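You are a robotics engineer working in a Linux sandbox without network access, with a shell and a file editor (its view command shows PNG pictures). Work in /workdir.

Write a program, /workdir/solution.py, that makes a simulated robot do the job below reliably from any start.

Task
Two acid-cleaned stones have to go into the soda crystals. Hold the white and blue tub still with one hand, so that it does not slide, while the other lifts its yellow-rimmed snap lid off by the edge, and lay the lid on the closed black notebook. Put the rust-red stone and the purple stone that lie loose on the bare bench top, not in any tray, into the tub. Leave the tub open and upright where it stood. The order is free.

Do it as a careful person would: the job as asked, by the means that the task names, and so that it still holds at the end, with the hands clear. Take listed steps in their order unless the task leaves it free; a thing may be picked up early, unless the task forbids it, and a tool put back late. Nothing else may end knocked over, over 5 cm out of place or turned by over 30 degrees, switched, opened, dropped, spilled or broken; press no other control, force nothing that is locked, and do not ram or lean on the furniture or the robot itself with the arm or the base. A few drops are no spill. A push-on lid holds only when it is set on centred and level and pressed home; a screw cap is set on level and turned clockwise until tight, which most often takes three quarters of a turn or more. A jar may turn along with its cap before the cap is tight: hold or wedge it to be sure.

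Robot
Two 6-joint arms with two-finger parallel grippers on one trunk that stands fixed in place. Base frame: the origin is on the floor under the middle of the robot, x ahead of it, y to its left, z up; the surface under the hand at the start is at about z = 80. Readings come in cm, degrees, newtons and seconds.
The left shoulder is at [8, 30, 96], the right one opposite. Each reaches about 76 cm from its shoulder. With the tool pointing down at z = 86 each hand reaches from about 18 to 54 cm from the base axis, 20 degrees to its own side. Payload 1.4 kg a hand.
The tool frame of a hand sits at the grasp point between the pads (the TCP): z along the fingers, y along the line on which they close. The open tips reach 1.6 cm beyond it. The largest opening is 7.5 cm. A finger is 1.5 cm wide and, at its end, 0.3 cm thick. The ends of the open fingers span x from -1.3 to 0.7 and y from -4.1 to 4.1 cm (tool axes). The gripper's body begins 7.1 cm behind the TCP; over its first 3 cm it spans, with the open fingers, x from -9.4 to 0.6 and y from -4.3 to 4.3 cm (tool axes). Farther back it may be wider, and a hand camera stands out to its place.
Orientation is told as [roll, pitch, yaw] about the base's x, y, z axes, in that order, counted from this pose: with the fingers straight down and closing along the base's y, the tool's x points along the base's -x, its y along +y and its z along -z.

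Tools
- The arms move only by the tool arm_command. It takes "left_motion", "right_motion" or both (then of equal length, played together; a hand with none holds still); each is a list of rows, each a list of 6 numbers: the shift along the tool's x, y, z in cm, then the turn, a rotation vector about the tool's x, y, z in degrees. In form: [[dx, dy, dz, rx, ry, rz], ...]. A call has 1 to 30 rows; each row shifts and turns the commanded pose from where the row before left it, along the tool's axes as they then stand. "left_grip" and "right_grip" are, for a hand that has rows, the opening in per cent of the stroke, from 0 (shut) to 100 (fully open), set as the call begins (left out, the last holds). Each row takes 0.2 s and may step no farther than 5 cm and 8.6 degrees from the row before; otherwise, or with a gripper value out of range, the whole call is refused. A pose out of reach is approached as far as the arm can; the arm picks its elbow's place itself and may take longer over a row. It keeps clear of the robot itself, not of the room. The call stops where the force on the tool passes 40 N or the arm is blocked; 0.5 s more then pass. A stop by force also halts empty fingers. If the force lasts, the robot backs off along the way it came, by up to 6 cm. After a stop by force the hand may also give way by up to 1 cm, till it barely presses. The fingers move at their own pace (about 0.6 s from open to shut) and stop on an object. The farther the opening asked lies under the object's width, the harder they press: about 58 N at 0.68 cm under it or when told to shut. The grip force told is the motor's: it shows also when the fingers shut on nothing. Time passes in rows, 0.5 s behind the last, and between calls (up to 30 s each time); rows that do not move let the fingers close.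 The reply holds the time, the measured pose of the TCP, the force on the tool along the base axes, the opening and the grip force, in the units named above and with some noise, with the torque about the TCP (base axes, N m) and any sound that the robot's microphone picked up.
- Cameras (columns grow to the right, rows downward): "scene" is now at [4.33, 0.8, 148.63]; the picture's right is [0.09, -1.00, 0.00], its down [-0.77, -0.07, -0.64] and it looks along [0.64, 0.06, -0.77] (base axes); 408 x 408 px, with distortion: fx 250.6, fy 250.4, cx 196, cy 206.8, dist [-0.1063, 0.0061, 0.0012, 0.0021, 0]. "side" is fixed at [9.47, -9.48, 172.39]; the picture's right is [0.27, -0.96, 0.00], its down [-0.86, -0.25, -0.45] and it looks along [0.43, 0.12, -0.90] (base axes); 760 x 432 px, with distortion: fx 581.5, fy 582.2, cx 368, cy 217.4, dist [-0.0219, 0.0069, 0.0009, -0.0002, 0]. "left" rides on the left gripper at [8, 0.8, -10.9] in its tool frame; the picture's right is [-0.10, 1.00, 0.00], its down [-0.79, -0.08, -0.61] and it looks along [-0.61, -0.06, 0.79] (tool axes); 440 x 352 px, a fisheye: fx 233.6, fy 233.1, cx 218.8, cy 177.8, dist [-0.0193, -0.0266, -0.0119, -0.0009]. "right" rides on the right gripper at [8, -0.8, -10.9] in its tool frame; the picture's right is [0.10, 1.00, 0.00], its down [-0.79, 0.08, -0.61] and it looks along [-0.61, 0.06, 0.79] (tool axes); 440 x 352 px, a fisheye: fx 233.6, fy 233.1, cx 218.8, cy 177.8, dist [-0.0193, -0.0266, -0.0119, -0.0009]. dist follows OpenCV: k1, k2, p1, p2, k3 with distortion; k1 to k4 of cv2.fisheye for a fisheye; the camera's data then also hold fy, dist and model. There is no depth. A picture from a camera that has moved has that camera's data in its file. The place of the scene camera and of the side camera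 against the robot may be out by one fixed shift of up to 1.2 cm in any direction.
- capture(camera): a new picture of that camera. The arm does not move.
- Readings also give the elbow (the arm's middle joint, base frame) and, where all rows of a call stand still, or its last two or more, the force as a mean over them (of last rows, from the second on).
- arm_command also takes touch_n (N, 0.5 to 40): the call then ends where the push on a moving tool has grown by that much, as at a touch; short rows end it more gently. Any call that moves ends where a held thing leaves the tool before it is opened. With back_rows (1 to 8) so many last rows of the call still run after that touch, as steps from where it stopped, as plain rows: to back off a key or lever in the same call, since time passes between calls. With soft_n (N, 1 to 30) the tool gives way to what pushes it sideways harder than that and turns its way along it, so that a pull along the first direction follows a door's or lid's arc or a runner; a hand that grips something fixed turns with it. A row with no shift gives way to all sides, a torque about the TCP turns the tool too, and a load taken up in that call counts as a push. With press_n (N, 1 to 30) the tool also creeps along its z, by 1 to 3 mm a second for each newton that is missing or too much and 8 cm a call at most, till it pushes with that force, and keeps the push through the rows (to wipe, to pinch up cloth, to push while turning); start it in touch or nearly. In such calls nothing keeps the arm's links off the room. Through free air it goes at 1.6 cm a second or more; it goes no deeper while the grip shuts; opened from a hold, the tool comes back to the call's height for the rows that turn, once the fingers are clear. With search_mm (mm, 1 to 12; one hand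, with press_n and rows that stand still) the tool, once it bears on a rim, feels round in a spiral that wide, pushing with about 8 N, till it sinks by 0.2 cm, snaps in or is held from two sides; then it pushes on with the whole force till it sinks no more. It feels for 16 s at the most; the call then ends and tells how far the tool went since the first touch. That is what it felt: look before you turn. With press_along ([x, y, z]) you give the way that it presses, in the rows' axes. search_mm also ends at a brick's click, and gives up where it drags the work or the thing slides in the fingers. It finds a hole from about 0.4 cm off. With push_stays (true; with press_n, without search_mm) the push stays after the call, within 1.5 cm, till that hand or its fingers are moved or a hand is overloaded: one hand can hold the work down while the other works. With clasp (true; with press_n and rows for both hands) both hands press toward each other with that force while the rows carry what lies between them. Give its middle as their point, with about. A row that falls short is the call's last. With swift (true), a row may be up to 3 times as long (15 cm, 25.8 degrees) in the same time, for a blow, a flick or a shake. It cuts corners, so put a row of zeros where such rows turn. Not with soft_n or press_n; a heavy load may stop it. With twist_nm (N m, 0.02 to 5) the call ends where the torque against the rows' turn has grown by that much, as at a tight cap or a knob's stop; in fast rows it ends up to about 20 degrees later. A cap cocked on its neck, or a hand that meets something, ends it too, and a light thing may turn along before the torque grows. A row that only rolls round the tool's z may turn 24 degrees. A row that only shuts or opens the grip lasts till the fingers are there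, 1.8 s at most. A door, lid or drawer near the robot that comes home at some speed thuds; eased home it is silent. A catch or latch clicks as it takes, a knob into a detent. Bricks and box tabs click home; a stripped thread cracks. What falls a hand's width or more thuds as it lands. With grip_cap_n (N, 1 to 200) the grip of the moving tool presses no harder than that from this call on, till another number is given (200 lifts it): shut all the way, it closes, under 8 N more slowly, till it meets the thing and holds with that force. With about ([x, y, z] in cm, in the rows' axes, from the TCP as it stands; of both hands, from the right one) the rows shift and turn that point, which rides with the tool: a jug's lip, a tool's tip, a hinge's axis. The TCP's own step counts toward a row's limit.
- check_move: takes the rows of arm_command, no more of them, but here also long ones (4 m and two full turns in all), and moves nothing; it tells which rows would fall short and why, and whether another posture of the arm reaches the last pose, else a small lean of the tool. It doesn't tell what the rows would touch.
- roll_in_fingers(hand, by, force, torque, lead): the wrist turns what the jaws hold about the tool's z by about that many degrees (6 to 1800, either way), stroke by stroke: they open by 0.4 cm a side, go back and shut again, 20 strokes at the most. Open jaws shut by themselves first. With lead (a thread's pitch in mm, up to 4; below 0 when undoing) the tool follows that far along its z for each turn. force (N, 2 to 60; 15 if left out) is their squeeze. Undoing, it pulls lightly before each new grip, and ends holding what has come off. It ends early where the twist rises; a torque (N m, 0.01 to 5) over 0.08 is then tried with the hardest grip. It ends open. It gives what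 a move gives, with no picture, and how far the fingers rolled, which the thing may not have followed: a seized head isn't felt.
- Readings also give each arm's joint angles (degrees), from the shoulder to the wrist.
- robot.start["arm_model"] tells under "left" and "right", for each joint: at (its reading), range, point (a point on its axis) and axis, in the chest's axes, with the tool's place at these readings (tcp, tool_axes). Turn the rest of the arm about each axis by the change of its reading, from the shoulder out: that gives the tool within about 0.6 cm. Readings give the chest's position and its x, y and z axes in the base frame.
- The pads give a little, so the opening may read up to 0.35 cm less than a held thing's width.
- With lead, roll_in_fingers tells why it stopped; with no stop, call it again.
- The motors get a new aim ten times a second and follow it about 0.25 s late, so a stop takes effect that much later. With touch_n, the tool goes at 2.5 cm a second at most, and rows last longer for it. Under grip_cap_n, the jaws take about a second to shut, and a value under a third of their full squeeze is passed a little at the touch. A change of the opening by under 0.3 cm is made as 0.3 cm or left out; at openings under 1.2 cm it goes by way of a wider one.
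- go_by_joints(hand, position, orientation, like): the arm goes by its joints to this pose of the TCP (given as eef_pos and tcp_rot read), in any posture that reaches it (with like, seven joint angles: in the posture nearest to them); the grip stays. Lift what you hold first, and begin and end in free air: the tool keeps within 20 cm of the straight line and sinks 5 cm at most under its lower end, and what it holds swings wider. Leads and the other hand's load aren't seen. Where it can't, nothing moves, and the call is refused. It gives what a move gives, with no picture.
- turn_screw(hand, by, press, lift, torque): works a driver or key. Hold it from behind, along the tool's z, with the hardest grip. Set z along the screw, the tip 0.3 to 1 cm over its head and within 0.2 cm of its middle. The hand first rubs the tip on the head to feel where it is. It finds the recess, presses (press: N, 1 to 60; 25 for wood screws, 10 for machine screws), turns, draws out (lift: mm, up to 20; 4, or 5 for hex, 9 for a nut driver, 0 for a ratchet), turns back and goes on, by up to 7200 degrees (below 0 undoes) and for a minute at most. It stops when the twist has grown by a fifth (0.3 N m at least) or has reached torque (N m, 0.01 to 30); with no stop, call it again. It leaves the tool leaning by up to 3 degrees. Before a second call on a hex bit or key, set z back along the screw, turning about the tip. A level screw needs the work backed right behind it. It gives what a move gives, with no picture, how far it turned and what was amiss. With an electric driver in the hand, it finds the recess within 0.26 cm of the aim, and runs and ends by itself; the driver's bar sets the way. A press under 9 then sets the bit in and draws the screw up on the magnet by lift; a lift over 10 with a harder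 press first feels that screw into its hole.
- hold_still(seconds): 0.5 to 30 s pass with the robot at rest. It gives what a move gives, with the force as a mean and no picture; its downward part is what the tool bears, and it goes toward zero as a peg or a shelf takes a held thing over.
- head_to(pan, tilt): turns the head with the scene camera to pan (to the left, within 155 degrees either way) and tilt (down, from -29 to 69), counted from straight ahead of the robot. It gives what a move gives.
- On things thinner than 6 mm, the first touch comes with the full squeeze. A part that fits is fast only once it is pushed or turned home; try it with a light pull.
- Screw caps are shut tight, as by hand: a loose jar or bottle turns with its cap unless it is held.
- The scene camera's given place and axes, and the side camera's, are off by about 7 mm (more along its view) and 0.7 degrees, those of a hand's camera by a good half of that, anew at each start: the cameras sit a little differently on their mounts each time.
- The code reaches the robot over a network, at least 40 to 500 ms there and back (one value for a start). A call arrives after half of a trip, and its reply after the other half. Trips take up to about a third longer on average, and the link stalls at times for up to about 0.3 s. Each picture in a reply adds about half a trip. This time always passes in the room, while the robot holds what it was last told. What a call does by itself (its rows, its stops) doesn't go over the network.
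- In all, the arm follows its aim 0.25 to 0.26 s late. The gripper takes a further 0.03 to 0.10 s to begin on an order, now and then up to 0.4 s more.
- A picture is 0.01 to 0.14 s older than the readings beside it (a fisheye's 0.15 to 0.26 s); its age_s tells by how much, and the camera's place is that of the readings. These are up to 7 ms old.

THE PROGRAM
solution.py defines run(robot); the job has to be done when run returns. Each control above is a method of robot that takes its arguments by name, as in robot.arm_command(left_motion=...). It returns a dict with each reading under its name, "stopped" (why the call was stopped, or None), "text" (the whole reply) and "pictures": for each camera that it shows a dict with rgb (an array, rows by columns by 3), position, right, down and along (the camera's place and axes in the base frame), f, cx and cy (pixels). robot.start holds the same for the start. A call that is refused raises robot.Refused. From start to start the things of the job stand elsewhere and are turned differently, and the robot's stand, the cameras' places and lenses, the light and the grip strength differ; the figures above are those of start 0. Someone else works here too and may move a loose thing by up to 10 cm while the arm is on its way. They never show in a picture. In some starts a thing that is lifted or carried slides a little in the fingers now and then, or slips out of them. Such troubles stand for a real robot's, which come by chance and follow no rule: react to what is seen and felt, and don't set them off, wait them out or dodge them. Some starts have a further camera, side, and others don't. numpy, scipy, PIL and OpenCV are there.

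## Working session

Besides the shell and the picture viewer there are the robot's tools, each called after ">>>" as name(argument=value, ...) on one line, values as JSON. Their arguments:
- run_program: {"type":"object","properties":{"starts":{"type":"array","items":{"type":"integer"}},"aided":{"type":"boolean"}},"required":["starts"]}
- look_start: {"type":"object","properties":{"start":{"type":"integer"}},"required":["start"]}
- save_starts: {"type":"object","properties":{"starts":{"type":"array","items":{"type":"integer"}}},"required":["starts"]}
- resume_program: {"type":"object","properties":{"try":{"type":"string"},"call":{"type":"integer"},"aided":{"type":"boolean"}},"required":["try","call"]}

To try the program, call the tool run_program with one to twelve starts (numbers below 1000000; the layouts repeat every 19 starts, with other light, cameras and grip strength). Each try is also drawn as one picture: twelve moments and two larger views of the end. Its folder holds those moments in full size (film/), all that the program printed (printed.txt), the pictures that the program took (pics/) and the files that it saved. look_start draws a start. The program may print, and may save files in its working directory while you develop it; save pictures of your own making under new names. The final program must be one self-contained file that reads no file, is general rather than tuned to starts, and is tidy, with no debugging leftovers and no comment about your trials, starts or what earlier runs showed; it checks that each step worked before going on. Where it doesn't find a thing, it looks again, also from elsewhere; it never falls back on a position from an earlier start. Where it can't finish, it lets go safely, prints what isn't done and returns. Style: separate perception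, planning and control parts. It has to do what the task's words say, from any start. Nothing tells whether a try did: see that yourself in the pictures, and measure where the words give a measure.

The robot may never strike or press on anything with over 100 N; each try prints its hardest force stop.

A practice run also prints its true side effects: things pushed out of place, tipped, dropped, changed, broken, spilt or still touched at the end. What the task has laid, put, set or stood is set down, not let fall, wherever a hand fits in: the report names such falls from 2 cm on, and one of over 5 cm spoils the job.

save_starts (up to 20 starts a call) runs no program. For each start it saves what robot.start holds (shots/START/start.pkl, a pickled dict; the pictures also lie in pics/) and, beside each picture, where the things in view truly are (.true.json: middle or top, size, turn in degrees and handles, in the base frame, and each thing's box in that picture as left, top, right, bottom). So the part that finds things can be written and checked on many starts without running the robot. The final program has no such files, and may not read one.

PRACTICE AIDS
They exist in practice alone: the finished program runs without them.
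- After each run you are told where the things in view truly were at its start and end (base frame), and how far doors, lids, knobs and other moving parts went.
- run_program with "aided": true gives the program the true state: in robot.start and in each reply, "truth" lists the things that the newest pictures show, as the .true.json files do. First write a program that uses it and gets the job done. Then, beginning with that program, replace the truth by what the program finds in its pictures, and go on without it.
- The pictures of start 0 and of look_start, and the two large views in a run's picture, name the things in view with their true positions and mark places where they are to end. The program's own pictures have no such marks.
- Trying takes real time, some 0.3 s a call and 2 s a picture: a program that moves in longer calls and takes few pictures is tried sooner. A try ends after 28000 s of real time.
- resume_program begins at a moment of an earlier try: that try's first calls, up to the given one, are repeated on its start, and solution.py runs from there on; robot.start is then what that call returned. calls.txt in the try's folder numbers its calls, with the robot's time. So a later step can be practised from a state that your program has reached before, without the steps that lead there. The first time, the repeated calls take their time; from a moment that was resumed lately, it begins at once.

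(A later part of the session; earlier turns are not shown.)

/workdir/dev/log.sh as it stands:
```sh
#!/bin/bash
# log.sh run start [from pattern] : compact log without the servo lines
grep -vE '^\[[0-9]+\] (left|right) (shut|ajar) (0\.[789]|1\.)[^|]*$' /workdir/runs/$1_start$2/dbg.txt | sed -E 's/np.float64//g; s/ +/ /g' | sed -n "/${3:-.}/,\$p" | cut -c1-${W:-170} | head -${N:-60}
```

>>> run_program(starts=[1,2,3,4,5,6,7,13], aided=true)

```text
start 1: the program ran to its end; ended at 361 s after 230 calls; force stops 0; side effects: none; picture: runs/038_start1/film.png
truly, at the start (base frame, cm): soda crystals tub middle [63.1, 11.7, 85.4], turned 165.0 degrees; field-found jasper middle [53.4, -0.3, 81.4], turned -44.0 degrees; field-found fluorite middle [66.5, -15.5, 81.4], turned -166.0 degrees; notebook middle [57.0, 40.0, 80.6], turned -90.0 degrees; microfibre cloth middle [58.1, -50.1, 80.3], its own corners [[41.5, -33.1, 80.3], [41.3, -65.5, 80.4], [73.6, -66.3, 80.3], [73.8, -34.0, 80.5]], 100% lying open; lid middle [63.1, 11.7, 90.6], turned 165.0 degrees; nail brush middle [76.0, -36.0, 81.7], turned -80.0 degrees; green stilbite note middle [76.2, 33.4, 80.8], its own corners [[74.0, 36.4, 80.8], [73.9, 30.6, 80.8], [79.1, 31.7, 80.8], [78.8, 35.5, 80.8]], 100% lying open; peach stilbite on basalt middle [76.8, 33.2, 82.0], turned -90.0 degrees; green bismuth note middle [77.4, 27.0, 80.8], its own corners [[75.1, 29.3, 80.9], [74.6, 25.1, 80.8], [79.8, 24.3, 80.8], [79.6, 29.8, 80.8]], 100% lying open; bismuth crystal middle [77.2, 25.6, 81.6], turned -90.0 degrees; red agate geode middle [76.5, 40.5, 81.9], turned -90.0 degrees; big amethyst cluster middle [76.2, 17.7, 82.9], turned -90.0 degrees; narrow geode half middle [77.6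, 43.2, 81.7], turned -90.0 degrees; dark blue dyed geode half middle [76.1, 49.9, 81.7], turned -90.0 degrees; alabaster slab middle [80.9, 27.0, 81.4], turned -90.0 degrees
truly, at the end (base frame, cm): soda crystals tub middle [63.3, 11.4, 85.4], turned 163.0 degrees; field-found jasper middle [65.2, 11.0, 82.6], turned -28.0 degrees; field-found fluorite middle [64.7, 8.4, 83.4], turned -124.0 degrees; lid middle [57.6, 39.8, 81.8], turned -108.0 degrees; notebook middle [56.8, 40.0, 80.6], turned -90.0 degrees; microfibre cloth middle [58.1, -50.1, 80.3], its own corners [[41.5, -33.1, 80.3], [41.3, -65.5, 80.4], [73.6, -66.3, 80.3], [73.8, -34.0, 80.5]], 100% lying open; red agate geode middle [76.5, 40.5, 81.9], turned -90.0 degrees; peach stilbite on basalt middle [76.8, 33.2, 82.0], turned -90.0 degrees; nail brush middle [76.0, -36.0, 81.7], turned -80.0 degrees; green stilbite note middle [76.2, 33.4, 80.8], its own corners [[74.0, 36.4, 80.8], [73.9, 30.6, 80.8], [79.1, 31.7, 80.8], [78.8, 35.5, 80.8]], 100% lying open; narrow geode half middle [77.6, 43.2, 81.7], turned -90.0 degrees
Done.

start 2: the program ran to its end; ended at 158 s after 136 calls; force stops 0; side effects: none; picture: runs/038_start2/film.png
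truly, at the start (base frame, cm): soda crystals tub middle [42.9, -0.4, 85.4], turned 160.0 degrees; field-found jasper middle [56.8, -21.0, 81.4], turned -24.0 degrees; field-found fluorite middle [57.6, 2.6, 81.4], turned 76.0 degrees; notebook middle [47.0, 30.0, 80.6], turned -90.0 degrees; red agate geode middle [66.5, 30.5, 81.9], turned -90.0 degrees; green stilbite note middle [66.2, 23.4, 80.8], its own corners [[64.0, 26.4, 80.8], [63.9, 20.6, 80.8], [69.1, 21.7, 80.8], [68.8, 25.5, 80.8]], 100% lying open; dark blue dyed geode half middle [66.1, 39.9, 81.7], turned -90.0 degrees; peach stilbite on basalt middle [66.8, 23.2, 82.0], turned -90.0 degrees; narrow geode half middle [67.6, 33.2, 81.7], turned -90.0 degrees; lid middle [42.9, -0.4, 90.6], turned 160.0 degrees; pink geodes note middle [67.5, 40.3, 80.8], its own corners [[64.6, 42.6, 80.8], [65.4, 37.7, 80.8], [69.7, 37.7, 80.8], [70.5, 42.6, 80.8]], 100% lying open; steel pin magnet middle [69.0, -24.0, 81.3], turned -90.0 degrees; green bismuth note middle [67.4, 17.0, 80.8], its own corners [[65.1, 19.3, 80.9], [64.6, 15.1, 80.8], [69.8, 14.3, 80.8], [69.6, 19.8, 80.8]], 100% lying open; nail brush middle [66.0, -46.0, 81.7], turned -80.0 degrees; teal dyed geode half middle [68.7, 42.2, 81.7], turned -90.0 degrees; bismuth crystal middle [67.2, 15.6, 81.6], turned -90.0 degrees
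truly, at the end (base frame, cm): soda crystals tub middle [43.3, -0.8, 85.4], turned 161.0 degrees; field-found jasper middle [56.8, -21.0, 81.4], turned -24.0 degrees; field-found fluorite middle [57.6, 2.6, 81.4], turned 76.0 degrees; lid middle [46.7, 29.4, 81.8], turned -178.0 degrees; notebook middle [46.8, 30.1, 80.6], turned -90.0 degrees; dark blue dyed geode half middle [66.1, 39.9, 81.7], turned -90.0 degrees; red agate geode middle [66.5, 30.5, 81.9], turned -90.0 degrees; narrow geode half middle [67.6, 33.2, 81.7], turned -90.0 degrees; teal dyed geode half middle [68.7, 42.2, 81.7], turned -90.0 degrees; pink geodes note middle [67.5, 40.3, 80.8], its own corners [[64.6, 42.6, 80.8], [65.4, 37.7, 80.8], [69.7, 37.7, 80.8], [70.5, 42.6, 80.8]], 100% lying open; nail brush middle [66.0, -46.0, 81.7], turned -80.0 degrees; round desert rose middle [65.5, 51.0, 82.7], turned -90.0 degrees; small grey geode half middle [70.4, 36.9, 81.6], turned -90.0 degrees; peach stilbite on basalt middle [66.8, 23.2, 82.0], turned -90.0 degrees; wide pink geode half middle [72.2, 33.1, 82.2], turned -90.0 degrees; green stilbite note middle [66.2, 23.4, 80.8], its own corners [[64.0, 26.4, 80.8], [63.9, 20.6, 80.8], [69.1, 21.7, 80.8], [68.8, 25.5, 80.8]], 100% lying open
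Looking again, as the notebook isn't seen.
Looking again, as the notebook isn't seen.
Looking again, as the notebook isn't seen.
Looking again, as the notebook isn't seen.
Looking again, as the notebook isn't seen.
Looking again, as the notebook isn't seen.
Looking again, as the notebook isn't seen.
Looking again, as the notebook isn't seen.
Not done: the lid isn't on the notebook; the rust-red stone isn't in the tub; the purple stone isn't in the tub.

start 3: the program ran to its end; ended at 175 s after 142 calls; force stops 0; side effects: none; picture: runs/038_start3/film.png
truly, at the start (base frame, cm): soda crystals tub middle [43.7, 14.2, 85.4], turned 67.0 degrees; field-found jasper middle [49.1, -1.0, 81.4], turned 33.0 degrees; field-found fluorite middle [67.0, -2.7, 81.4], turned 14.0 degrees; notebook middle [52.0, 35.0, 80.6], turned -90.0 degrees; lid middle [43.7, 14.2, 90.6], turned 67.0 degrees; microfibre cloth middle [53.1, -55.1, 80.3], its own corners [[36.5, -38.1, 80.3], [36.3, -70.5, 80.4], [68.6, -71.3, 80.3], [68.8, -39.0, 80.5]], 100% lying open; green stilbite note middle [71.2, 28.4, 80.8], its own corners [[69.0, 31.4, 80.8], [68.9, 25.6, 80.8], [74.1, 26.7, 80.8], [73.8, 30.5, 80.8]], 100% lying open; peach stilbite on basalt middle [71.8, 28.2, 82.0], turned -90.0 degrees; red agate geode middle [71.5, 35.5, 81.9], turned -90.0 degrees; nail brush middle [71.0, -41.0, 81.7], turned -80.0 degrees; green bismuth note middle [72.4, 22.0, 80.8], its own corners [[70.1, 24.3, 80.9], [69.6, 20.1, 80.8], [74.8, 19.3, 80.8], [74.6, 24.8, 80.8]], 100% lying open; narrow geode half middle [72.6, 38.2, 81.7], turned -90.0 degrees; bismuth crystal middle [72.2, 20.6, 81.6], turned -90.0 degrees; dark blue dyed geode half middle [71.1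, 44.9, 81.7], turned -90.0 degrees; big amethyst cluster middle [71.2, 12.7, 82.9], turned -90.0 degrees; pink geodes note middle [72.5, 45.3, 80.8], its own corners [[69.6, 47.6, 80.8], [70.4, 42.7, 80.8], [74.7, 42.7, 80.8], [75.5, 47.6, 80.8]], 100% lying open
truly, at the end (base frame, cm): soda crystals tub middle [44.1, 13.9, 85.4], turned 63.0 degrees; field-found jasper middle [49.1, -1.0, 81.4], turned 33.0 degrees; field-found fluorite middle [67.0, -2.7, 81.4], turned 14.0 degrees; lid middle [51.7, 34.7, 81.8], turned 87.0 degrees; notebook middle [52.0, 35.0, 80.6], turned -90.0 degrees; microfibre cloth middle [53.1, -55.1, 80.3], its own corners [[36.5, -38.1, 80.3], [36.3, -70.5, 80.4], [68.6, -71.3, 80.3], [68.8, -39.0, 80.5]], 100% lying open; red agate geode middle [71.5, 35.5, 81.9], turned -90.0 degrees; nail brush middle [71.0, -41.0, 81.7], turned -80.0 degrees; dark blue dyed geode half middle [71.1, 44.9, 81.7], turned -90.0 degrees; narrow geode half middle [72.6, 38.2, 81.7], turned -90.0 degrees; peach stilbite on basalt middle [71.8, 28.2, 82.0], turned -90.0 degrees; green stilbite note middle [71.2, 28.4, 80.8], its own corners [[69.0, 31.4, 80.8], [68.9, 25.6, 80.8], [74.1, 26.7, 80.8], [73.8, 30.5, 80.8]], 100% lying open; pink geodes note middle [72.5, 45.3, 80.8], its own corners [[69.6, 47.6, 80.8], [70.4, 42.7, 80.8], [74.7, 42.7, 80.8], [75.5, 47.6, 80.8]], 100% lying open; teal dyed geode half middle [73.7, 47.2, 81.7], turned -90.0 degrees; small grey geode half middle [75.4, 41.9, 81.6], turned -90.0 degrees; wide pink geode half middle [77.2, 38.1, 82.2], turned -90.0 degrees
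Looking again, as the notebook isn't seen.
Looking again, as the notebook isn't seen.
Looking again, as the notebook isn't seen.
Looking again, as the notebook isn't seen.
Looking again, as the notebook isn't seen.
Looking again, as the notebook isn't seen.
Looking again, as the notebook isn't seen.
Looking again, as the notebook isn't seen.
Not done: the lid isn't on the notebook; the rust-red stone isn't in the tub; the purple stone isn't in the tub.

start 4: the program ran to its end; ended at 157 s after 141 calls; force stops 0; side effects: none; picture: runs/038_start4/film.png
truly, at the start (base frame, cm): soda crystals tub middle [53.0, 16.8, 85.4], turned -8.0 degrees; field-found jasper middle [43.3, -9.4, 81.4], turned 131.0 degrees; field-found fluorite middle [64.4, -7.5, 81.4], turned -88.0 degrees; notebook middle [47.0, 35.0, 80.6], turned -90.0 degrees; lid middle [53.0, 16.8, 90.6], turned -8.0 degrees; microfibre cloth middle [48.1, -55.1, 80.3], its own corners [[31.5, -38.1, 80.3], [31.3, -70.5, 80.4], [63.6, -71.3, 80.3], [63.8, -39.0, 80.5]], 100% lying open; green stilbite note middle [66.2, 28.4, 80.8], its own corners [[64.0, 31.4, 80.8], [63.9, 25.6, 80.8], [69.1, 26.7, 80.8], [68.8, 30.5, 80.8]], 100% lying open; peach stilbite on basalt middle [66.8, 28.2, 82.0], turned -90.0 degrees; red agate geode middle [66.5, 35.5, 81.9], turned -90.0 degrees; small bismuth bar middle [65.3, 19.9, 81.2], turned -90.0 degrees; nail brush middle [66.0, -41.0, 81.7], turned -80.0 degrees; green bismuth note middle [67.4, 22.0, 80.8], its own corners [[65.1, 24.3, 80.9], [64.6, 20.1, 80.8], [69.8, 19.3, 80.8], [69.6, 24.8, 80.8]], 100% lying open; narrow geode half middle [67.6, 38.2, 81.7], turned -90.0 degrees; bismuth crystal middle [67.2, 20.6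, 81.6], turned -90.0 degrees; dark blue dyed geode half middle [66.1, 44.9, 81.7], turned -90.0 degrees; steel pin magnet middle [69.0, -19.0, 81.3], turned -90.0 degrees
truly, at the end (base frame, cm): soda crystals tub middle [53.3, 16.6, 85.4], turned -9.0 degrees; field-found jasper middle [43.3, -9.4, 81.4], turned 131.0 degrees; field-found fluorite middle [64.4, -7.5, 81.4], turned -88.0 degrees; lid middle [46.4, 34.2, 81.8], turned 15.0 degrees; notebook middle [47.0, 35.0, 80.6], turned -90.0 degrees; nail brush middle [66.0, -41.0, 81.7], turned -80.0 degrees; microfibre cloth middle [48.1, -55.1, 80.3], its own corners [[31.5, -38.1, 80.3], [31.3, -70.5, 80.4], [63.6, -71.3, 80.3], [63.8, -39.0, 80.5]], 100% lying open; red agate geode middle [66.5, 35.5, 81.9], turned -90.0 degrees; narrow geode half middle [67.6, 38.2, 81.7], turned -90.0 degrees; dark blue dyed geode half middle [66.1, 44.9, 81.7], turned -90.0 degrees; peach stilbite on basalt middle [66.8, 28.2, 82.0], turned -90.0 degrees; green stilbite note middle [66.2, 28.4, 80.8], its own corners [[64.0, 31.4, 80.8], [63.9, 25.6, 80.8], [69.1, 26.7, 80.8], [68.8, 30.5, 80.8]], 100% lying open; pink geodes note middle [67.5, 45.3, 80.8], its own corners [[64.6, 47.6, 80.8], [65.4, 42.7, 80.8], [69.7, 42.7, 80.8], [70.5, 47.6, 80.8]], 100% lying open; teal dyed geode half middle [68.7, 47.2, 81.7], turned -90.0 degrees; small grey geode half middle [70.4, 41.9, 81.6], turned -90.0 degrees; wide pink geode half middle [72.2, 38.1, 82.2], turned -90.0 degrees
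Looking again, as the notebook isn't seen.
Looking again, as the notebook isn't seen.
Looking again, as the notebook isn't seen.
Looking again, as the notebook isn't seen.
Looking again, as the notebook isn't seen.
Looking again, as the notebook isn't seen.
Looking again, as the notebook isn't seen.
Looking again, as the notebook isn't seen.
Not done: the lid isn't on the notebook; the rust-red stone isn't in the tub; the purple stone isn't in the tub.

start 5: the program ran to its end; ended at 178 s after 139 calls; force stops 0; side effects: none; picture: runs/038_start5/film.png
truly, at the start (base frame, cm): soda crystals tub middle [50.1, 11.1, 85.4], turned 61.0 degrees; field-found jasper middle [56.7, -3.5, 81.4], turned 47.0 degrees; field-found fluorite middle [64.0, -15.4, 81.4], turned 74.0 degrees; notebook middle [52.0, 35.0, 80.6], turned -90.0 degrees; lid middle [50.1, 11.1, 90.6], turned 61.0 degrees; microfibre cloth middle [53.1, -55.1, 80.3], its own corners [[36.5, -38.1, 80.3], [36.3, -70.5, 80.4], [68.6, -71.3, 80.3], [68.8, -39.0, 80.5]], 100% lying open; green stilbite note middle [71.2, 28.4, 80.8], its own corners [[69.0, 31.4, 80.8], [68.9, 25.6, 80.8], [74.1, 26.7, 80.8], [73.8, 30.5, 80.8]], 100% lying open; peach stilbite on basalt middle [71.8, 28.2, 82.0], turned -90.0 degrees; red agate geode middle [71.5, 35.5, 81.9], turned -90.0 degrees; small bismuth bar middle [70.3, 19.9, 81.2], turned -90.0 degrees; nail brush middle [71.0, -41.0, 81.7], turned -80.0 degrees; green bismuth note middle [72.4, 22.0, 80.8], its own corners [[70.1, 24.3, 80.9], [69.6, 20.1, 80.8], [74.8, 19.3, 80.8], [74.6, 24.8, 80.8]], 100% lying open; bismuth crystal middle [72.2, 20.6, 81.6], turned -90.0 degrees; big amethyst cluster middle [71.2,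 12.7, 82.9], turned -90.0 degrees; steel pin magnet middle [74.0, -19.0, 81.3], turned -90.0 degrees; blue agate slice middle [76.4, 31.5, 81.1], turned -90.0 degrees
truly, at the end (base frame, cm): soda crystals tub middle [50.4, 10.6, 85.4], turned 57.0 degrees; field-found jasper middle [56.7, -3.5, 81.4], turned 47.0 degrees; field-found fluorite middle [64.0, -15.4, 81.4], turned 74.0 degrees; lid middle [51.6, 34.6, 81.8], turned 80.0 degrees; notebook middle [51.9, 35.1, 80.6], turned -90.0 degrees; microfibre cloth middle [53.1, -55.1, 80.3], its own corners [[36.5, -38.1, 80.3], [36.3, -70.5, 80.4], [68.6, -71.3, 80.3], [68.8, -39.0, 80.5]], 100% lying open; nail brush middle [71.0, -41.0, 81.7], turned -80.0 degrees; red agate geode middle [71.5, 35.5, 81.9], turned -90.0 degrees; peach stilbite on basalt middle [71.8, 28.2, 82.0], turned -90.0 degrees; green stilbite note middle [71.2, 28.4, 80.8], its own corners [[69.0, 31.4, 80.8], [68.9, 25.6, 80.8], [74.1, 26.7, 80.8], [73.8, 30.5, 80.8]], 100% lying open; teal dyed geode half middle [73.7, 47.2, 81.7], turned -90.0 degrees; small grey geode half middle [75.4, 41.9, 81.6], turned -90.0 degrees; small bismuth bar middle [70.3, 19.9, 81.2], turned -90.0 degrees; wide pink geode half middle [77.2, 38.1, 82.2], turned -90.0 degrees; green bismuth note middle [72.4, 22.0, 80.8], its own corners [[70.1, 24.3, 80.9], [69.6, 20.1, 80.8], [74.8, 19.3, 80.8], [74.6, 24.8, 80.8]], 100% lying open; bismuth crystal middle [72.2, 20.6, 81.6], turned -90.0 degrees
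Looking again, as the notebook isn't seen.
Looking again, as the notebook isn't seen.
Looking again, as the notebook isn't seen.
Looking again, as the notebook isn't seen.
Looking again, as the notebook isn't seen.
Looking again, as the notebook isn't seen.
Looking again, as the notebook isn't seen.
Looking again, as the notebook isn't seen.
Not done: the lid isn't on the notebook; the rust-red stone isn't in the tub; the purple stone isn't in the tub.

start 6: the program ran to its end; ended at 445 s after 388 calls; force stops 0; side effects: none; picture: runs/038_start6/film.png
truly, at the start (base frame, cm): soda crystals tub middle [64.0, 15.7, 85.4], turned 73.0 degrees; field-found jasper middle [58.4, 1.6, 81.4], turned 88.0 degrees; field-found fluorite middle [68.9, -12.8, 81.4], turned 9.0 degrees; notebook middle [57.0, 35.0, 80.6], turned -90.0 degrees; lid middle [64.0, 15.7, 90.6], turned 73.0 degrees; microfibre cloth middle [58.1, -55.1, 80.3], its own corners [[41.5, -38.1, 80.3], [41.3, -70.5, 80.4], [73.6, -71.3, 80.3], [73.8, -39.0, 80.5]], 100% lying open; green stilbite note middle [76.2, 28.4, 80.8], its own corners [[74.0, 31.4, 80.8], [73.9, 25.6, 80.8], [79.1, 26.7, 80.8], [78.8, 30.5, 80.8]], 100% lying open; small bismuth bar middle [75.3, 19.9, 81.2], turned -90.0 degrees; peach stilbite on basalt middle [76.8, 28.2, 82.0], turned -90.0 degrees; red agate geode middle [76.5, 35.5, 81.9], turned -90.0 degrees; nail brush middle [76.0, -41.0, 81.7], turned -80.0 degrees; green bismuth note middle [77.4, 22.0, 80.8], its own corners [[75.1, 24.3, 80.9], [74.6, 20.1, 80.8], [79.8, 19.3, 80.8], [79.6, 24.8, 80.8]], 100% lying open; narrow geode half middle [77.6, 38.2, 81.7], turned -90.0 degrees; bismuth crystal middle [77.2, 20.6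, 81.6], turned -90.0 degrees; dark blue dyed geode half middle [76.1, 44.9, 81.7], turned -90.0 degrees; big amethyst cluster middle [76.2, 12.7, 82.9], turned -90.0 degrees
truly, at the end (base frame, cm): soda crystals tub middle [65.2, 10.6, 85.4], turned 124.0 degrees; field-found jasper middle [67.8, 9.4, 82.1], turned 58.0 degrees; field-found fluorite middle [64.8, 7.7, 82.4], turned -167.0 degrees; lid middle [56.9, 31.4, 81.8], turned 138.0 degrees; notebook middle [57.1, 31.8, 80.6], turned -100.0 degrees; microfibre cloth middle [58.1, -55.1, 80.3], its own corners [[41.5, -38.1, 80.3], [41.3, -70.5, 80.4], [73.6, -71.3, 80.3], [73.8, -39.0, 80.5]], 100% lying open; red agate geode middle [76.5, 35.5, 81.9], turned -90.0 degrees; dark blue dyed geode half middle [76.1, 44.9, 81.7], turned -90.0 degrees; narrow geode half middle [77.6, 38.2, 81.7], turned -90.0 degrees; peach stilbite on basalt middle [76.8, 28.2, 82.0], turned -90.0 degrees; green stilbite note middle [76.2, 28.4, 80.8], its own corners [[74.0, 31.4, 80.8], [73.9, 25.6, 80.8], [79.1, 26.7, 80.8], [78.8, 30.5, 80.8]], 100% lying open; nail brush middle [76.0, -41.0, 81.7], turned -80.0 degrees; pink geodes note middle [77.5, 45.3, 80.8], its own corners [[74.6, 47.6, 80.8], [75.4, 42.7, 80.8], [79.7, 42.7, 80.8], [80.5, 47.6, 80.8]], 100% lying open; small bismuth bar middle [75.3, 19.9, 81.2], turned -90.0 degrees
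Looking again, as the left hand doesn't see the tub where it stood.
Looking again, as the notebook isn't seen.
Looking again, as the left hand doesn't see the tub where it stood.
Looking again, as the notebook isn't seen.
Done.

start 7: the program ran to its end; ended at 491 s after 425 calls; force stops 0; side effects: none; picture: runs/038_start7/film.png
truly, at the start (base frame, cm): soda crystals tub middle [39.9, 8.7, 85.4], turned 110.0 degrees; field-found jasper middle [39.1, -8.9, 81.4], turned -33.0 degrees; field-found fluorite middle [46.1, -4.0, 81.4], turned -136.0 degrees; notebook middle [47.0, 40.0, 80.6], turned -90.0 degrees; lid middle [39.9, 8.7, 90.6], turned 110.0 degrees; microfibre cloth middle [48.1, -50.1, 80.3], its own corners [[31.5, -33.1, 80.3], [31.3, -65.5, 80.4], [63.6, -66.3, 80.3], [63.8, -34.0, 80.5]], 100% lying open; nail brush middle [66.0, -36.0, 81.7], turned -80.0 degrees; green stilbite note middle [66.2, 33.4, 80.8], its own corners [[64.0, 36.4, 80.8], [63.9, 30.6, 80.8], [69.1, 31.7, 80.8], [68.8, 35.5, 80.8]], 100% lying open; peach stilbite on basalt middle [66.8, 33.2, 82.0], turned -90.0 degrees; green bismuth note middle [67.4, 27.0, 80.8], its own corners [[65.1, 29.3, 80.9], [64.6, 25.1, 80.8], [69.8, 24.3, 80.8], [69.6, 29.8, 80.8]], 100% lying open; bismuth crystal middle [67.2, 25.6, 81.6], turned -90.0 degrees; red agate geode middle [66.5, 40.5, 81.9], turned -90.0 degrees; big amethyst cluster middle [66.2, 17.7, 82.9], turned -90.0 degrees; alabaster slab middle [70.9, 27.0, 81.4], turned -90.0 degrees; long dark amethyst middle [70.5, 20.9, 82.4], turned -90.0 degrees; blue agate slice middle [71.4, 36.5, 81.1], turned -90.0 degrees
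truly, at the end (base frame, cm): soda crystals tub middle [39.9, 9.4, 85.4], turned 110.0 degrees; field-found jasper middle [39.1, -8.9, 81.4], turned -33.0 degrees; field-found fluorite middle [46.1, -4.0, 81.4], turned -136.0 degrees; notebook middle [47.0, 40.0, 80.6], turned -90.0 degrees; lid middle [40.0, 9.4, 90.7], turned 105.0 degrees; microfibre cloth middle [48.1, -50.1, 80.3], its own corners [[31.5, -33.1, 80.3], [31.3, -65.5, 80.4], [63.6, -66.3, 80.3], [63.8, -34.0, 80.5]], 100% lying open; nail brush middle [66.0, -36.0, 81.7], turned -80.0 degrees; red agate geode middle [66.5, 40.5, 81.9], turned -90.0 degrees; peach stilbite on basalt middle [66.8, 33.2, 82.0], turned -90.0 degrees; green stilbite note middle [66.2, 33.4, 80.8], its own corners [[64.0, 36.4, 80.8], [63.9, 30.6, 80.8], [69.1, 31.7, 80.8], [68.8, 35.5, 80.8]], 100% lying open; narrow geode half middle [67.6, 43.2, 81.7], turned -90.0 degrees; dark blue dyed geode half middle [66.1, 49.9, 81.7], turned -90.0 degrees; bismuth crystal middle [67.2, 25.6, 81.6], turned -90.0 degrees; green bismuth note middle [67.4, 27.0, 80.8], its own corners [[65.1, 29.3, 80.9], [64.6, 25.1, 80.8], [69.8, 24.3, 80.8], [69.6, 29.8, 80.8]], 100% lying open; wide pink geode half middle [72.2, 43.1, 82.2], turned -90.0 degrees; blue agate slice middle [71.4, 36.5, 81.1], turned -90.0 degrees
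Looking again, as the left hand has lost the lid.
Looking again, as the left hand has lost the lid.
Looking again, as the left hand has lost the lid.
Looking again, as the left hand has lost the lid.
Looking again, as the left hand has lost the lid.
Looking again, as the left hand has lost the lid.
Looking again, as the left hand has lost the lid.
Looking again, as the left hand has lost the lid.
Not done: the lid isn't on the notebook; the rust-red stone isn't in the tub; the purple stone isn't in the tub.

start 13: the program ran to its end; ended at 385 s after 280 calls; force stops 0; side effects: none; picture: runs/038_start13/film.png
truly, at the start (base frame, cm): soda crystals tub middle [46.9, -0.1, 85.4], turned -171.0 degrees; field-found jasper middle [58.6, -0.6, 81.4], turned 86.0 degrees; field-found fluorite middle [67.3, -2.0, 81.4], turned -122.0 degrees; notebook middle [52.0, 35.0, 80.6], turned -90.0 degrees; microfibre cloth middle [53.1, -55.1, 80.3], its own corners [[36.5, -38.1, 80.3], [36.3, -70.5, 80.4], [68.6, -71.3, 80.3], [68.8, -39.0, 80.5]], 100% lying open; lid middle [46.9, -0.1, 90.6], turned -171.0 degrees; small bismuth bar middle [70.3, 19.9, 81.2], turned -90.0 degrees; nail brush middle [71.0, -41.0, 81.7], turned -80.0 degrees; green bismuth note middle [72.4, 22.0, 80.8], its own corners [[70.1, 24.3, 80.9], [69.6, 20.1, 80.8], [74.8, 19.3, 80.8], [74.6, 24.8, 80.8]], 100% lying open; bismuth crystal middle [72.2, 20.6, 81.6], turned -90.0 degrees; steel pin magnet middle [74.0, -19.0, 81.3], turned -90.0 degrees; big amethyst cluster middle [71.2, 12.7, 82.9], turned -90.0 degrees; blue agate slice middle [76.4, 31.5, 81.1], turned -90.0 degrees; alabaster slab middle [75.9, 22.0, 81.4], turned -90.0 degrees; wide pink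 geode half middle [77.2, 38.1, 82.2], turned -90.0 degrees; green magnesite note middle [77.3, 23.1, 80.8], its own corners [[74.3, 25.3, 80.9], [75.0, 20.6, 80.8], [79.0, 19.8, 80.8], [79.9, 25.7, 80.8]], 100% lying open
truly, at the end (base frame, cm): soda crystals tub middle [47.6, -0.2, 85.4], turned -169.0 degrees; field-found jasper middle [58.6, -0.6, 81.4], turned 86.0 degrees; field-found fluorite middle [47.2, -0.8, 82.9], turned -121.0 degrees; lid middle [51.1, 34.0, 81.8], turned -155.0 degrees; notebook middle [51.8, 35.1, 80.6], turned -90.0 degrees; microfibre cloth middle [53.1, -55.1, 80.3], its own corners [[36.5, -38.1, 80.3], [36.3, -70.5, 80.4], [68.6, -71.3, 80.3], [68.8, -39.0, 80.5]], 100% lying open; nail brush middle [71.0, -41.0, 81.7], turned -80.0 degrees; narrow geode half middle [72.6, 38.2, 81.7], turned -90.0 degrees; peach stilbite on basalt middle [71.8, 28.2, 82.0], turned -90.0 degrees; teal dyed geode half middle [73.7, 47.2, 81.7], turned -90.0 degrees; small bismuth bar middle [70.3, 19.9, 81.2], turned -90.0 degrees; small grey geode half middle [75.4, 41.9, 81.6], turned -90.0 degrees; wide pink geode half middle [77.2, 38.1, 82.2], turned -90.0 degrees; green bismuth note middle [72.4, 22.0, 80.8], its own corners [[70.1, 24.3, 80.9], [69.6, 20.1, 80.8], [74.8, 19.3, 80.8], [74.6, 24.8, 80.8]], 100% lying open; bismuth crystal middle [72.2, 20.6, 81.6], turned -90.0 degrees; round desert rose middle [70.5, 56.0, 82.7], turned -90.0 degrees
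Looking again, as the rust-red stone isn't where it was seen.
Looking again, as the rust-red stone isn't where it was seen.
Looking again, as no stone is found on the bench.
Looking again, as the rust-red stone isn't where it was seen.
Looking again, as the rust-red stone isn't where it was seen.
Looking again, as no stone is found on the bench.
Not done: the rust-red stone isn't in the tub.
```

```bash
cd /workdir && ls -d runs/03[5-9]* | tr '\n' ' '; echo; W=150 N=6 dev/log.sh 038 2 low; echo == 6; W=160 N=48 dev/log.sh 038 6 scene; echo == 7; sed -n '4,36p' runs/038_start7/dbg.txt | cut -c1-150 | sed -E 's/ +/ /g'; echo == 13;  W=160 N=32 dev/log.sh 038 13 pick
```

```text
runs/035_start1 runs/035_start2 runs/035_start3 runs/035_start4 runs/035_start5 runs/035_start6 runs/038_start1 runs/038_start13 runs/038_start2 runs/038_start3 runs/038_start4 runs/038_start5 runs/038_start6 runs/038_start7 
[22] low | L[46.8 29.3 82.0]/2
[23] missed the notebook isn't seen | L[46.7 29.4 81.8]/0 N[46.8 30.1 80.6]/0
[24] missed the notebook isn't seen 
[25] missed the notebook isn't seen 
[25] TROUBLE the notebook isn't seen 
[26] missed the notebook isn't seen 
== 6
[2] scene 0.85 foot [64.05 14.88] nb [56.5 33.25] lid None rust [58.62 0.93] 1.00 purp [ 68.48 -13.44] 0.98 purp [ 43.75 -38.99] 0.74 purp [ 72.8 -38.46] 0.70 p
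[4] OpeningPlan(brace=64, thumb=Thumb(phi=76, slant=45, dip=16), pinch=Pinch(phi=108, dip=8)) 
[14] left shut 0.95 foot [62.55 15.04 80.7 ] tilt [-3.64 -0.68] tcp [2.7 6.17 9.05] | T[62.7 16.5 85.4]/0 L[62.6 16.5 90.6]/0
[14] thumb w0.18 phi58 gap-0.18 h8.54 lean14.3 [ 8. 14. -2.] [ -9. -17. 2.] 
[14] pried 17 2.50 | T[62.6 16.6 85.4]/0 L[62.6 16.6 90.6]/0
[15] left shut 1.00 foot [63.55 16.51 80.51] tilt [-3.53 -1.25] tcp [ 3.44 7.93 11.79] | T[63.0 16.5 85.4]/0 L[63.0 16.5 90.6]/0
[16] right shut 1.00 foot [63.77 17.03 79.94] tilt [ 2.03 -0.56] tcp [-2.16 -6.49 7.09] | T[63.3 16.5 85.4]/0 L[63.3 16.5 90.6]/0
[18] right shut 0.97 foot [63.51 17.43 79.95] tilt [ 1.97 -0.96] tcp [-2.62 -5.41 8.52] | T[63.3 16.6 85.4]/0 L[63.3 16.6 90.6]/0
[21] left shut 1.00 foot [63.44 16.06 80.58] tilt [-3.56 -1.1 ] tcp [1.21 6.95 9.2 ] | T[63.3 16.5 85.4]/0 L[63.3 16.5 90.6]/0
[22] left shut 0.97 foot [61.56 15.47 80.68] tilt [-3.3 -1.25] tcp [2.71 6.19 8.92] | T[61.8 17.2 85.4]/1 L[61.9 17.1 90.7]/1
[22] thumb w0.18 phi58 gap-0.16 h8.45 lean14.6 [ 5. 18. -2.] [ -1. -17. 0.] 
[22] pried 23 2.50 | T[61.7 17.3 85.4]/1 L[61.8 17.2 90.7]/1
[23] left shut 1.00 foot [62.85 17.14 80.38] tilt [-3.4 -1.39] tcp [ 3.42 8. 11.91] | T[62.4 17.1 85.4]/0 L[62.4 17.1 90.6]/0
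[24] right shut 0.98 foot [63.43 17.68 79.93] tilt [ 1.99 -1.02] tcp [-2.46 -5.77 8.92] | T[63.0 17.1 85.4]/0 L[63.0 17.1 90.6]/0
[25] right shut 0.99 foot [63.42 17.76 79.95] tilt [ 2.01 -0.86] tcp [-2.45 -5.9 8.51] | T[63.0 17.2 85.4]/0 L[63.0 17.2 90.6]/0
[26] right shut 0.96 foot [63.41 17.97 79.86] tilt [ 2.15 -1.14] tcp [-2.53 -5.87 9.37] | T[63.2 17.2 85.4]/0 L[63.2 17.2 90.6]/0
[31] SHORT left row 4: the arm would meet the other arm; short by 0.7 cm and 1.0 degrees) | T[58.3 14.2 95.6]/98 L[59.4 19.3 94.9]/98 N[57.2 31.6 80.6]/0
[31] SHORT right row 4: the arm would meet the other arm; short by 0.7 cm and 1.0 degrees) 
[32] left shut 0.00 
[32] TROUBLE the left hand doesn't see the tub where it stood | T[63.9 10.0 85.4]/0 L[63.9 10.0 90.6]/0 N[57.3 31.7 80.6]/0
[33] scene 0.86 foot [63.99 9.21] nb [56.5 30. ] lid None purp [ 68.58 -13.41] 0.98 rust [58.26 1.11] 0.94 purp [ 43.91 -39.08] 0.72 purp [ 72.98 -38.55] 0.72 p
[35] OpeningPlan(brace=72, thumb=Thumb(phi=84, slant=45, dip=8), pinch=Pinch(phi=108, dip=8)) 
[44] left shut 0.97 foot [63.19 8.28 81.64] tilt [-4.25 0.52] tcp [0.24 7.03 9.12] | T[63.8 10.0 85.4]/0 L[63.8 10.0 90.7]/0
[44] thumb w0.15 phi84 gap-0.10 h8.77 lean7.1 [ 4. 14. -3.] [ -2. -15. 2.] 
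[44] pried heard: pop 17 1.80 | T[63.7 10.1 85.4]/1 L[63.7 10.0 90.9]/2
[45] left ajar 1.00 foot [63.82 9.63 81.38] tilt [-4.17 0.25] tcp [ 0.72 9.06 10.13] | T[63.9 10.1 85.4]/0 L[63.9 10.1 90.7]/0
[48] left ajar 1.00 foot [64.01 9.18 80.97] tilt [-3.91 -0.17] tcp [-2.21 7.15 12.13] | T[63.9 10.0 85.4]/0 L[64.0 9.9 90.7]/0
[49] left ajar 1.00 foot [64.01 9.09 80.98] tilt [-3.83 -0.14] tcp [-2.17 6.76 11.69] | T[64.0 9.9 85.4]/0
[49] pinched 0.85 | T[64.0 9.8 85.5]/1 L[64.0 9.7 90.9]/2
[50] right ajar 0.93 foot [64.14 10.4 79.86] tilt [ 2.08 -0.71] tcp [-1.92 -5.64 7.27] | T[63.9 9.7 85.4]/0 L[63.8 9.2 92.1]/5
[51] lifted 0.85 | L[63.3 11.4 95.0]/5
[52] notebook 0.83 -45 [57.64 32.8 80.09] [-3.2 -3.37] 0.81 | L[56.1 29.3 91.6]/27
[53] notebook 0.65 -45 [57.52 32.7 80. ] [-2.24 -3.42] 0.81 | L[57.0 30.8 86.9]/27
[54] low | L[57.0 31.2 82.1]/3
[55] missed the notebook isn't seen | L[56.9 31.4 81.8]/0 N[57.1 31.8 80.6]/0
[56] scene 0.77 foot [64.28 8.97] nb [56.5 30.25] lid [57. 30.5 82.15] purp [ 68.89 -13.38] 0.95 rust [58.84 1.03] 0.90 purp [ 73.67 -38.58] 0.76 purp [ 44.17 -
[57] missed the notebook isn't seen 
[58] missed the notebook isn't seen 
[59] missed the notebook isn't seen 
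[59] TROUBLE the notebook isn't seen 
[60] missed the notebook isn't seen 
[61] missed the notebook isn't seen 
[62] scene 0.74 foot [63.51 10.06] nb [55.75 31.25] lid [56.25 31.5 82.15] rust [57.66 2.36] 0.96 purp [ 67.91 -12.14] 0.92 rust [ 74.74 -36.51] 0.77 
[62] pick rust-red stone left az22/dip46 7.50 0.96 direct 
[63] left near [57.66 2.36 81.4 ] rust [62.29 0.39] 0.78 
[63] regrasp az12/dip41 7.50 -0.79 
[64] left near [62.29 0.39 81.4 ] rust [61.02 0.62] 0.56 
[64] touch 81.90 [0.61 0.55 0.07 0.06] [-2. -0. 7.] | T[65.1 10.7 85.4]/0
== 7
[3] left shut 0.98 foot [39.43 9.46 80.02] tilt [-3.4 -0.93] tcp [-2.95 12.57 17.26] 
[4] right shut 0.96 foot [40.09 9.81 80.26] tilt [-1.87 -0.99] tcp [ 1.66 -15.84 17.34] 
[4] OpeningPlan(brace=92, thumb=Thumb(phi=92, slant=30, dip=8), pinch=Pinch(phi=108, dip=8)) 
[5] right shut 0.89 foot [39.9 9.98 80.58] tilt [-2.11 -0.63] tcp [ 0.76 -10.26 8.36] 
[6] right shut 0.83 foot [39.93 10.02 80.71] tilt [-2.15 -0.93] tcp [-0.37 -7.46 8.1 ] 
[7] right shut 0.81 foot [39.95 9.98 80.66] tilt [-2.01 -0.89] tcp [ 0.19 -7.22 8.49] 
[8] left shut 0.93 foot [38.48 8.87 80.07] tilt [-3.88 -0.83] tcp [-0.1 10.85 8.81] 
[9] right shut 0.80 foot [39.96 9.96 80.68] tilt [-2.24 -0.67] tcp [ 0.22 -6.27 8.24] 
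[10] left shut 0.95 foot [38.54 8.92 80.2 ] tilt [-3.89 -0.69] tcp [-0.31 8.19 8.8 ] 
[11] left shut 0.97 foot [38.52 8.9 80.32] tilt [-3.93 -0.67] tcp [-0.4 7.2 8.48] 
[12] left shut 0.96 foot [38.57 8.94 80.29] tilt [-3.91 -0.74] tcp [-0.36 7.21 9.21] 
[13] left shut 0.95 foot [38.18 9.18 80.37] tilt [-3.92 -1.43] tcp [-0.71 6.36 9.24] | T[39.6 9.2 85.4]/1 L[39.6 9.1 90.7]/1
[13] thumb w0.22 phi98 gap-0.83 h9.01 lean4.2 [-1. 13. 2.] [ -2. -15. -0.] 
[13] pried heard: pop 17 1.45 | T[39.5 9.1 85.4]/1 L[39.5 9.1 90.9]/2
[14] left ajar 0.93 foot [38.78 9.49 80.13] tilt [-3.74 -0.95] tcp [-0.38 8.5 9.89] | T[40.0 9.1 85.4]/0 L[40.0 9.1 90.7]/0
[15] left ajar 0.89 foot [39.34 9.7 79.97] tilt [-3.69 -0.48] tcp [-3.62 8.17 11.42] 
[16] left ajar 0.90 foot [39.27 9.69 79.92] tilt [-4.01 -0.25] tcp [-2.67 8.17 11.87] 
[17] left ajar 0.89 foot [39.26 9.74 79.89] tilt [-3.86 -0.44] tcp [-2.79 8.24 11.22] 
[18] left ajar 0.87 foot [39.15 9.55 79.93] tilt [-3.91 -0.47] tcp [-2.25 7.22 11.06] 
[19] left ajar 0.90 foot [39.17 9.57 79.97] tilt [-3.93 -0.36] tcp [-2.35 6.59 11.13] 
[19] pinched 0.00 
[20] right ajar 0.73 foot [40.28 10.24 80.72] tilt [-2.42 -1.56] tcp [ 0.16 -6.13 8.35] 
[21] lifted 0.00 
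[21] TROUBLE the left hand has lost the lid 
[22] scene 0.97 foot [40.29 9.24] nb [46.5 38.75] lid None rust [39.43 -9.06] 1.00 purp [46.05 -3.91] 0.75 
[23] left ajar 0.96 foot [39.78 9.46 80.82] tilt [-6.9 3.47] tcp [-2.45 11.87 17.62] 
[24] right ajar 0.94 foot [40.12 10.3 80.12] tilt [-1.88 -0.19] tcp [ 1.92 -16.47 17.48] 
[24] OpeningPlan(brace=92, thumb=Thumb(phi=92, slant=30, dip=8), pinch=Pinch(phi=108, dip=8)) 
[25] right ajar 0.86 foot [39.98 10.41 80.63] tilt [-2.27 -1.09] tcp [ 0.59 -9.78 8.33] 
[26] right ajar 0.79 foot [40.05 10.42 80.7 ] tilt [-2.38 -1.15] tcp [-0.38 -7.48 8.18] 
[27] right ajar 0.76 foot [40.08 10.37 80.69] tilt [-2.26 -0.97] tcp [ 0.24 -7.18 8.47] 
[27] SHORT left row 12: joint 4 at its end (1 is at the shoulder); short by 0.9 cm and 4.0 degrees) 
[28] left ajar 0.93 foot [38.65 9.34 79.93] tilt [-4. -0.85] tcp [-0.03 11.25 9.78] 
== 13
[28] pick purple stone right az45/dip37 6.50 -4.88 direct 
[29] right near [67.22 -1.47 81.4 ] purp [67.97 -0.94] 0.76 rust [67.99 3.78] 0.72 
[29] regrasp az35/dip37 6.50 -5.04 
[30] right near [67.97 -0.94 81.4 ] purp [67.69 -1.73] 0.78 
[30] touch 79.79 [0.22 0.37 0.47 0.41 0.64 0.45 0.05 0.07] [-10. -5. 7.] 
[31] at stone [0.08 0.08 0.24] 
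[32] held 3.30 3.30 | F[66.8 -2.2 81.4]/2
[33] right open 0.91 foot [47.47 -0.16 79.61] tilt [ 0.89 -0.94] tcp [-6.74 -4.68 18.15] | F[40.6 -5.3 97.7]/16
[33] release 5.30 [-0.09 -0.07 5.93] az36/dip72 
[34] right open 0.96 foot [47.51 -0.38 79.79] tilt [ 0.32 -1.09] tcp [-0.29 0.29 14.93] | F[46.9 -0.4 94.6]/34
[35] right open 0.92 foot [47.56 -0.42 79.83] tilt [ 0.38 -1.2 ] tcp [-0.19 0.03 14. ] | F[47.0 -0.7 93.7]/35
[35] HELD [ 0.24 -0.18 0.29] 
[36] right open 0.76 foot [48.04 -0.31 79.87] tilt [ 0.71 -0.89] tcp [-0.22 -0.1 5.9 ] | T[47.7 -0.4 85.4]/0 F[47.4 -0.6 85.6]/34
[36] in [-0.13 -0.03 -0.03] 3.30 
[37] out | T[47.6 -0.2 85.4]/0 F[47.2 -0.8 83.0]/8
[38] scene 0.79 foot [47.68 0.12] nb [51.25 34.75] lid [51. 34.5 82.15] 
[39] left near [60.68 0.16 80. ] None [ 83.12 -24.28] 0.95 
[40] right near [ 44. -12. 80.] rust [58.53 -1.69] 0.69 
[41] right near [ 62. -12. 80.] None [ 84.81 -27.67] 0.87 rust [ 82.87 -34.39] 0.86 rust [58.7 -0.5] 0.85 
[41] pick rust-red stone right az79/dip41 6.50 -2.31 direct 
[42] right near [58.7 -0.5 81.4] 
[42] TROUBLE the rust-red stone isn't where it was seen 
[43] scene 0.79 foot [47.68 0.11] nb [51.25 34.75] lid [51. 34.5 82.15] 
[44] left near [60.68 0.15 80. ] None [ 83.05 -24.24] 0.96 
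[45] right near [ 44. -12. 80.] rust [58.52 -1.67] 0.73 
[46] right near [ 62. -12. 80.] rust [ 83. -34.44] 0.89 None [ 84.66 -27.56] 0.87 rust [58.71 -0.46] 0.86 
[46] pick rust-red stone left az-80/dip41 6.50 -3.72 direct 
[47] left near [58.71 -0.46 81.4 ] None [57.8 0.97] 0.97 None [48.66 3.08] 0.85 | F[47.2 -0.8 82.9]/7
[47] TROUBLE the rust-red stone isn't where it was seen 
[48] scene 0.79 foot [47.69 0.12] nb [51.25 34.75] lid [51. 34.5 82.15] 
[49] left near [60.69 0.15 80. ] None [ 83.2 -24.39] 0.93 
[50] right near [ 44. -12. 80.] 
```

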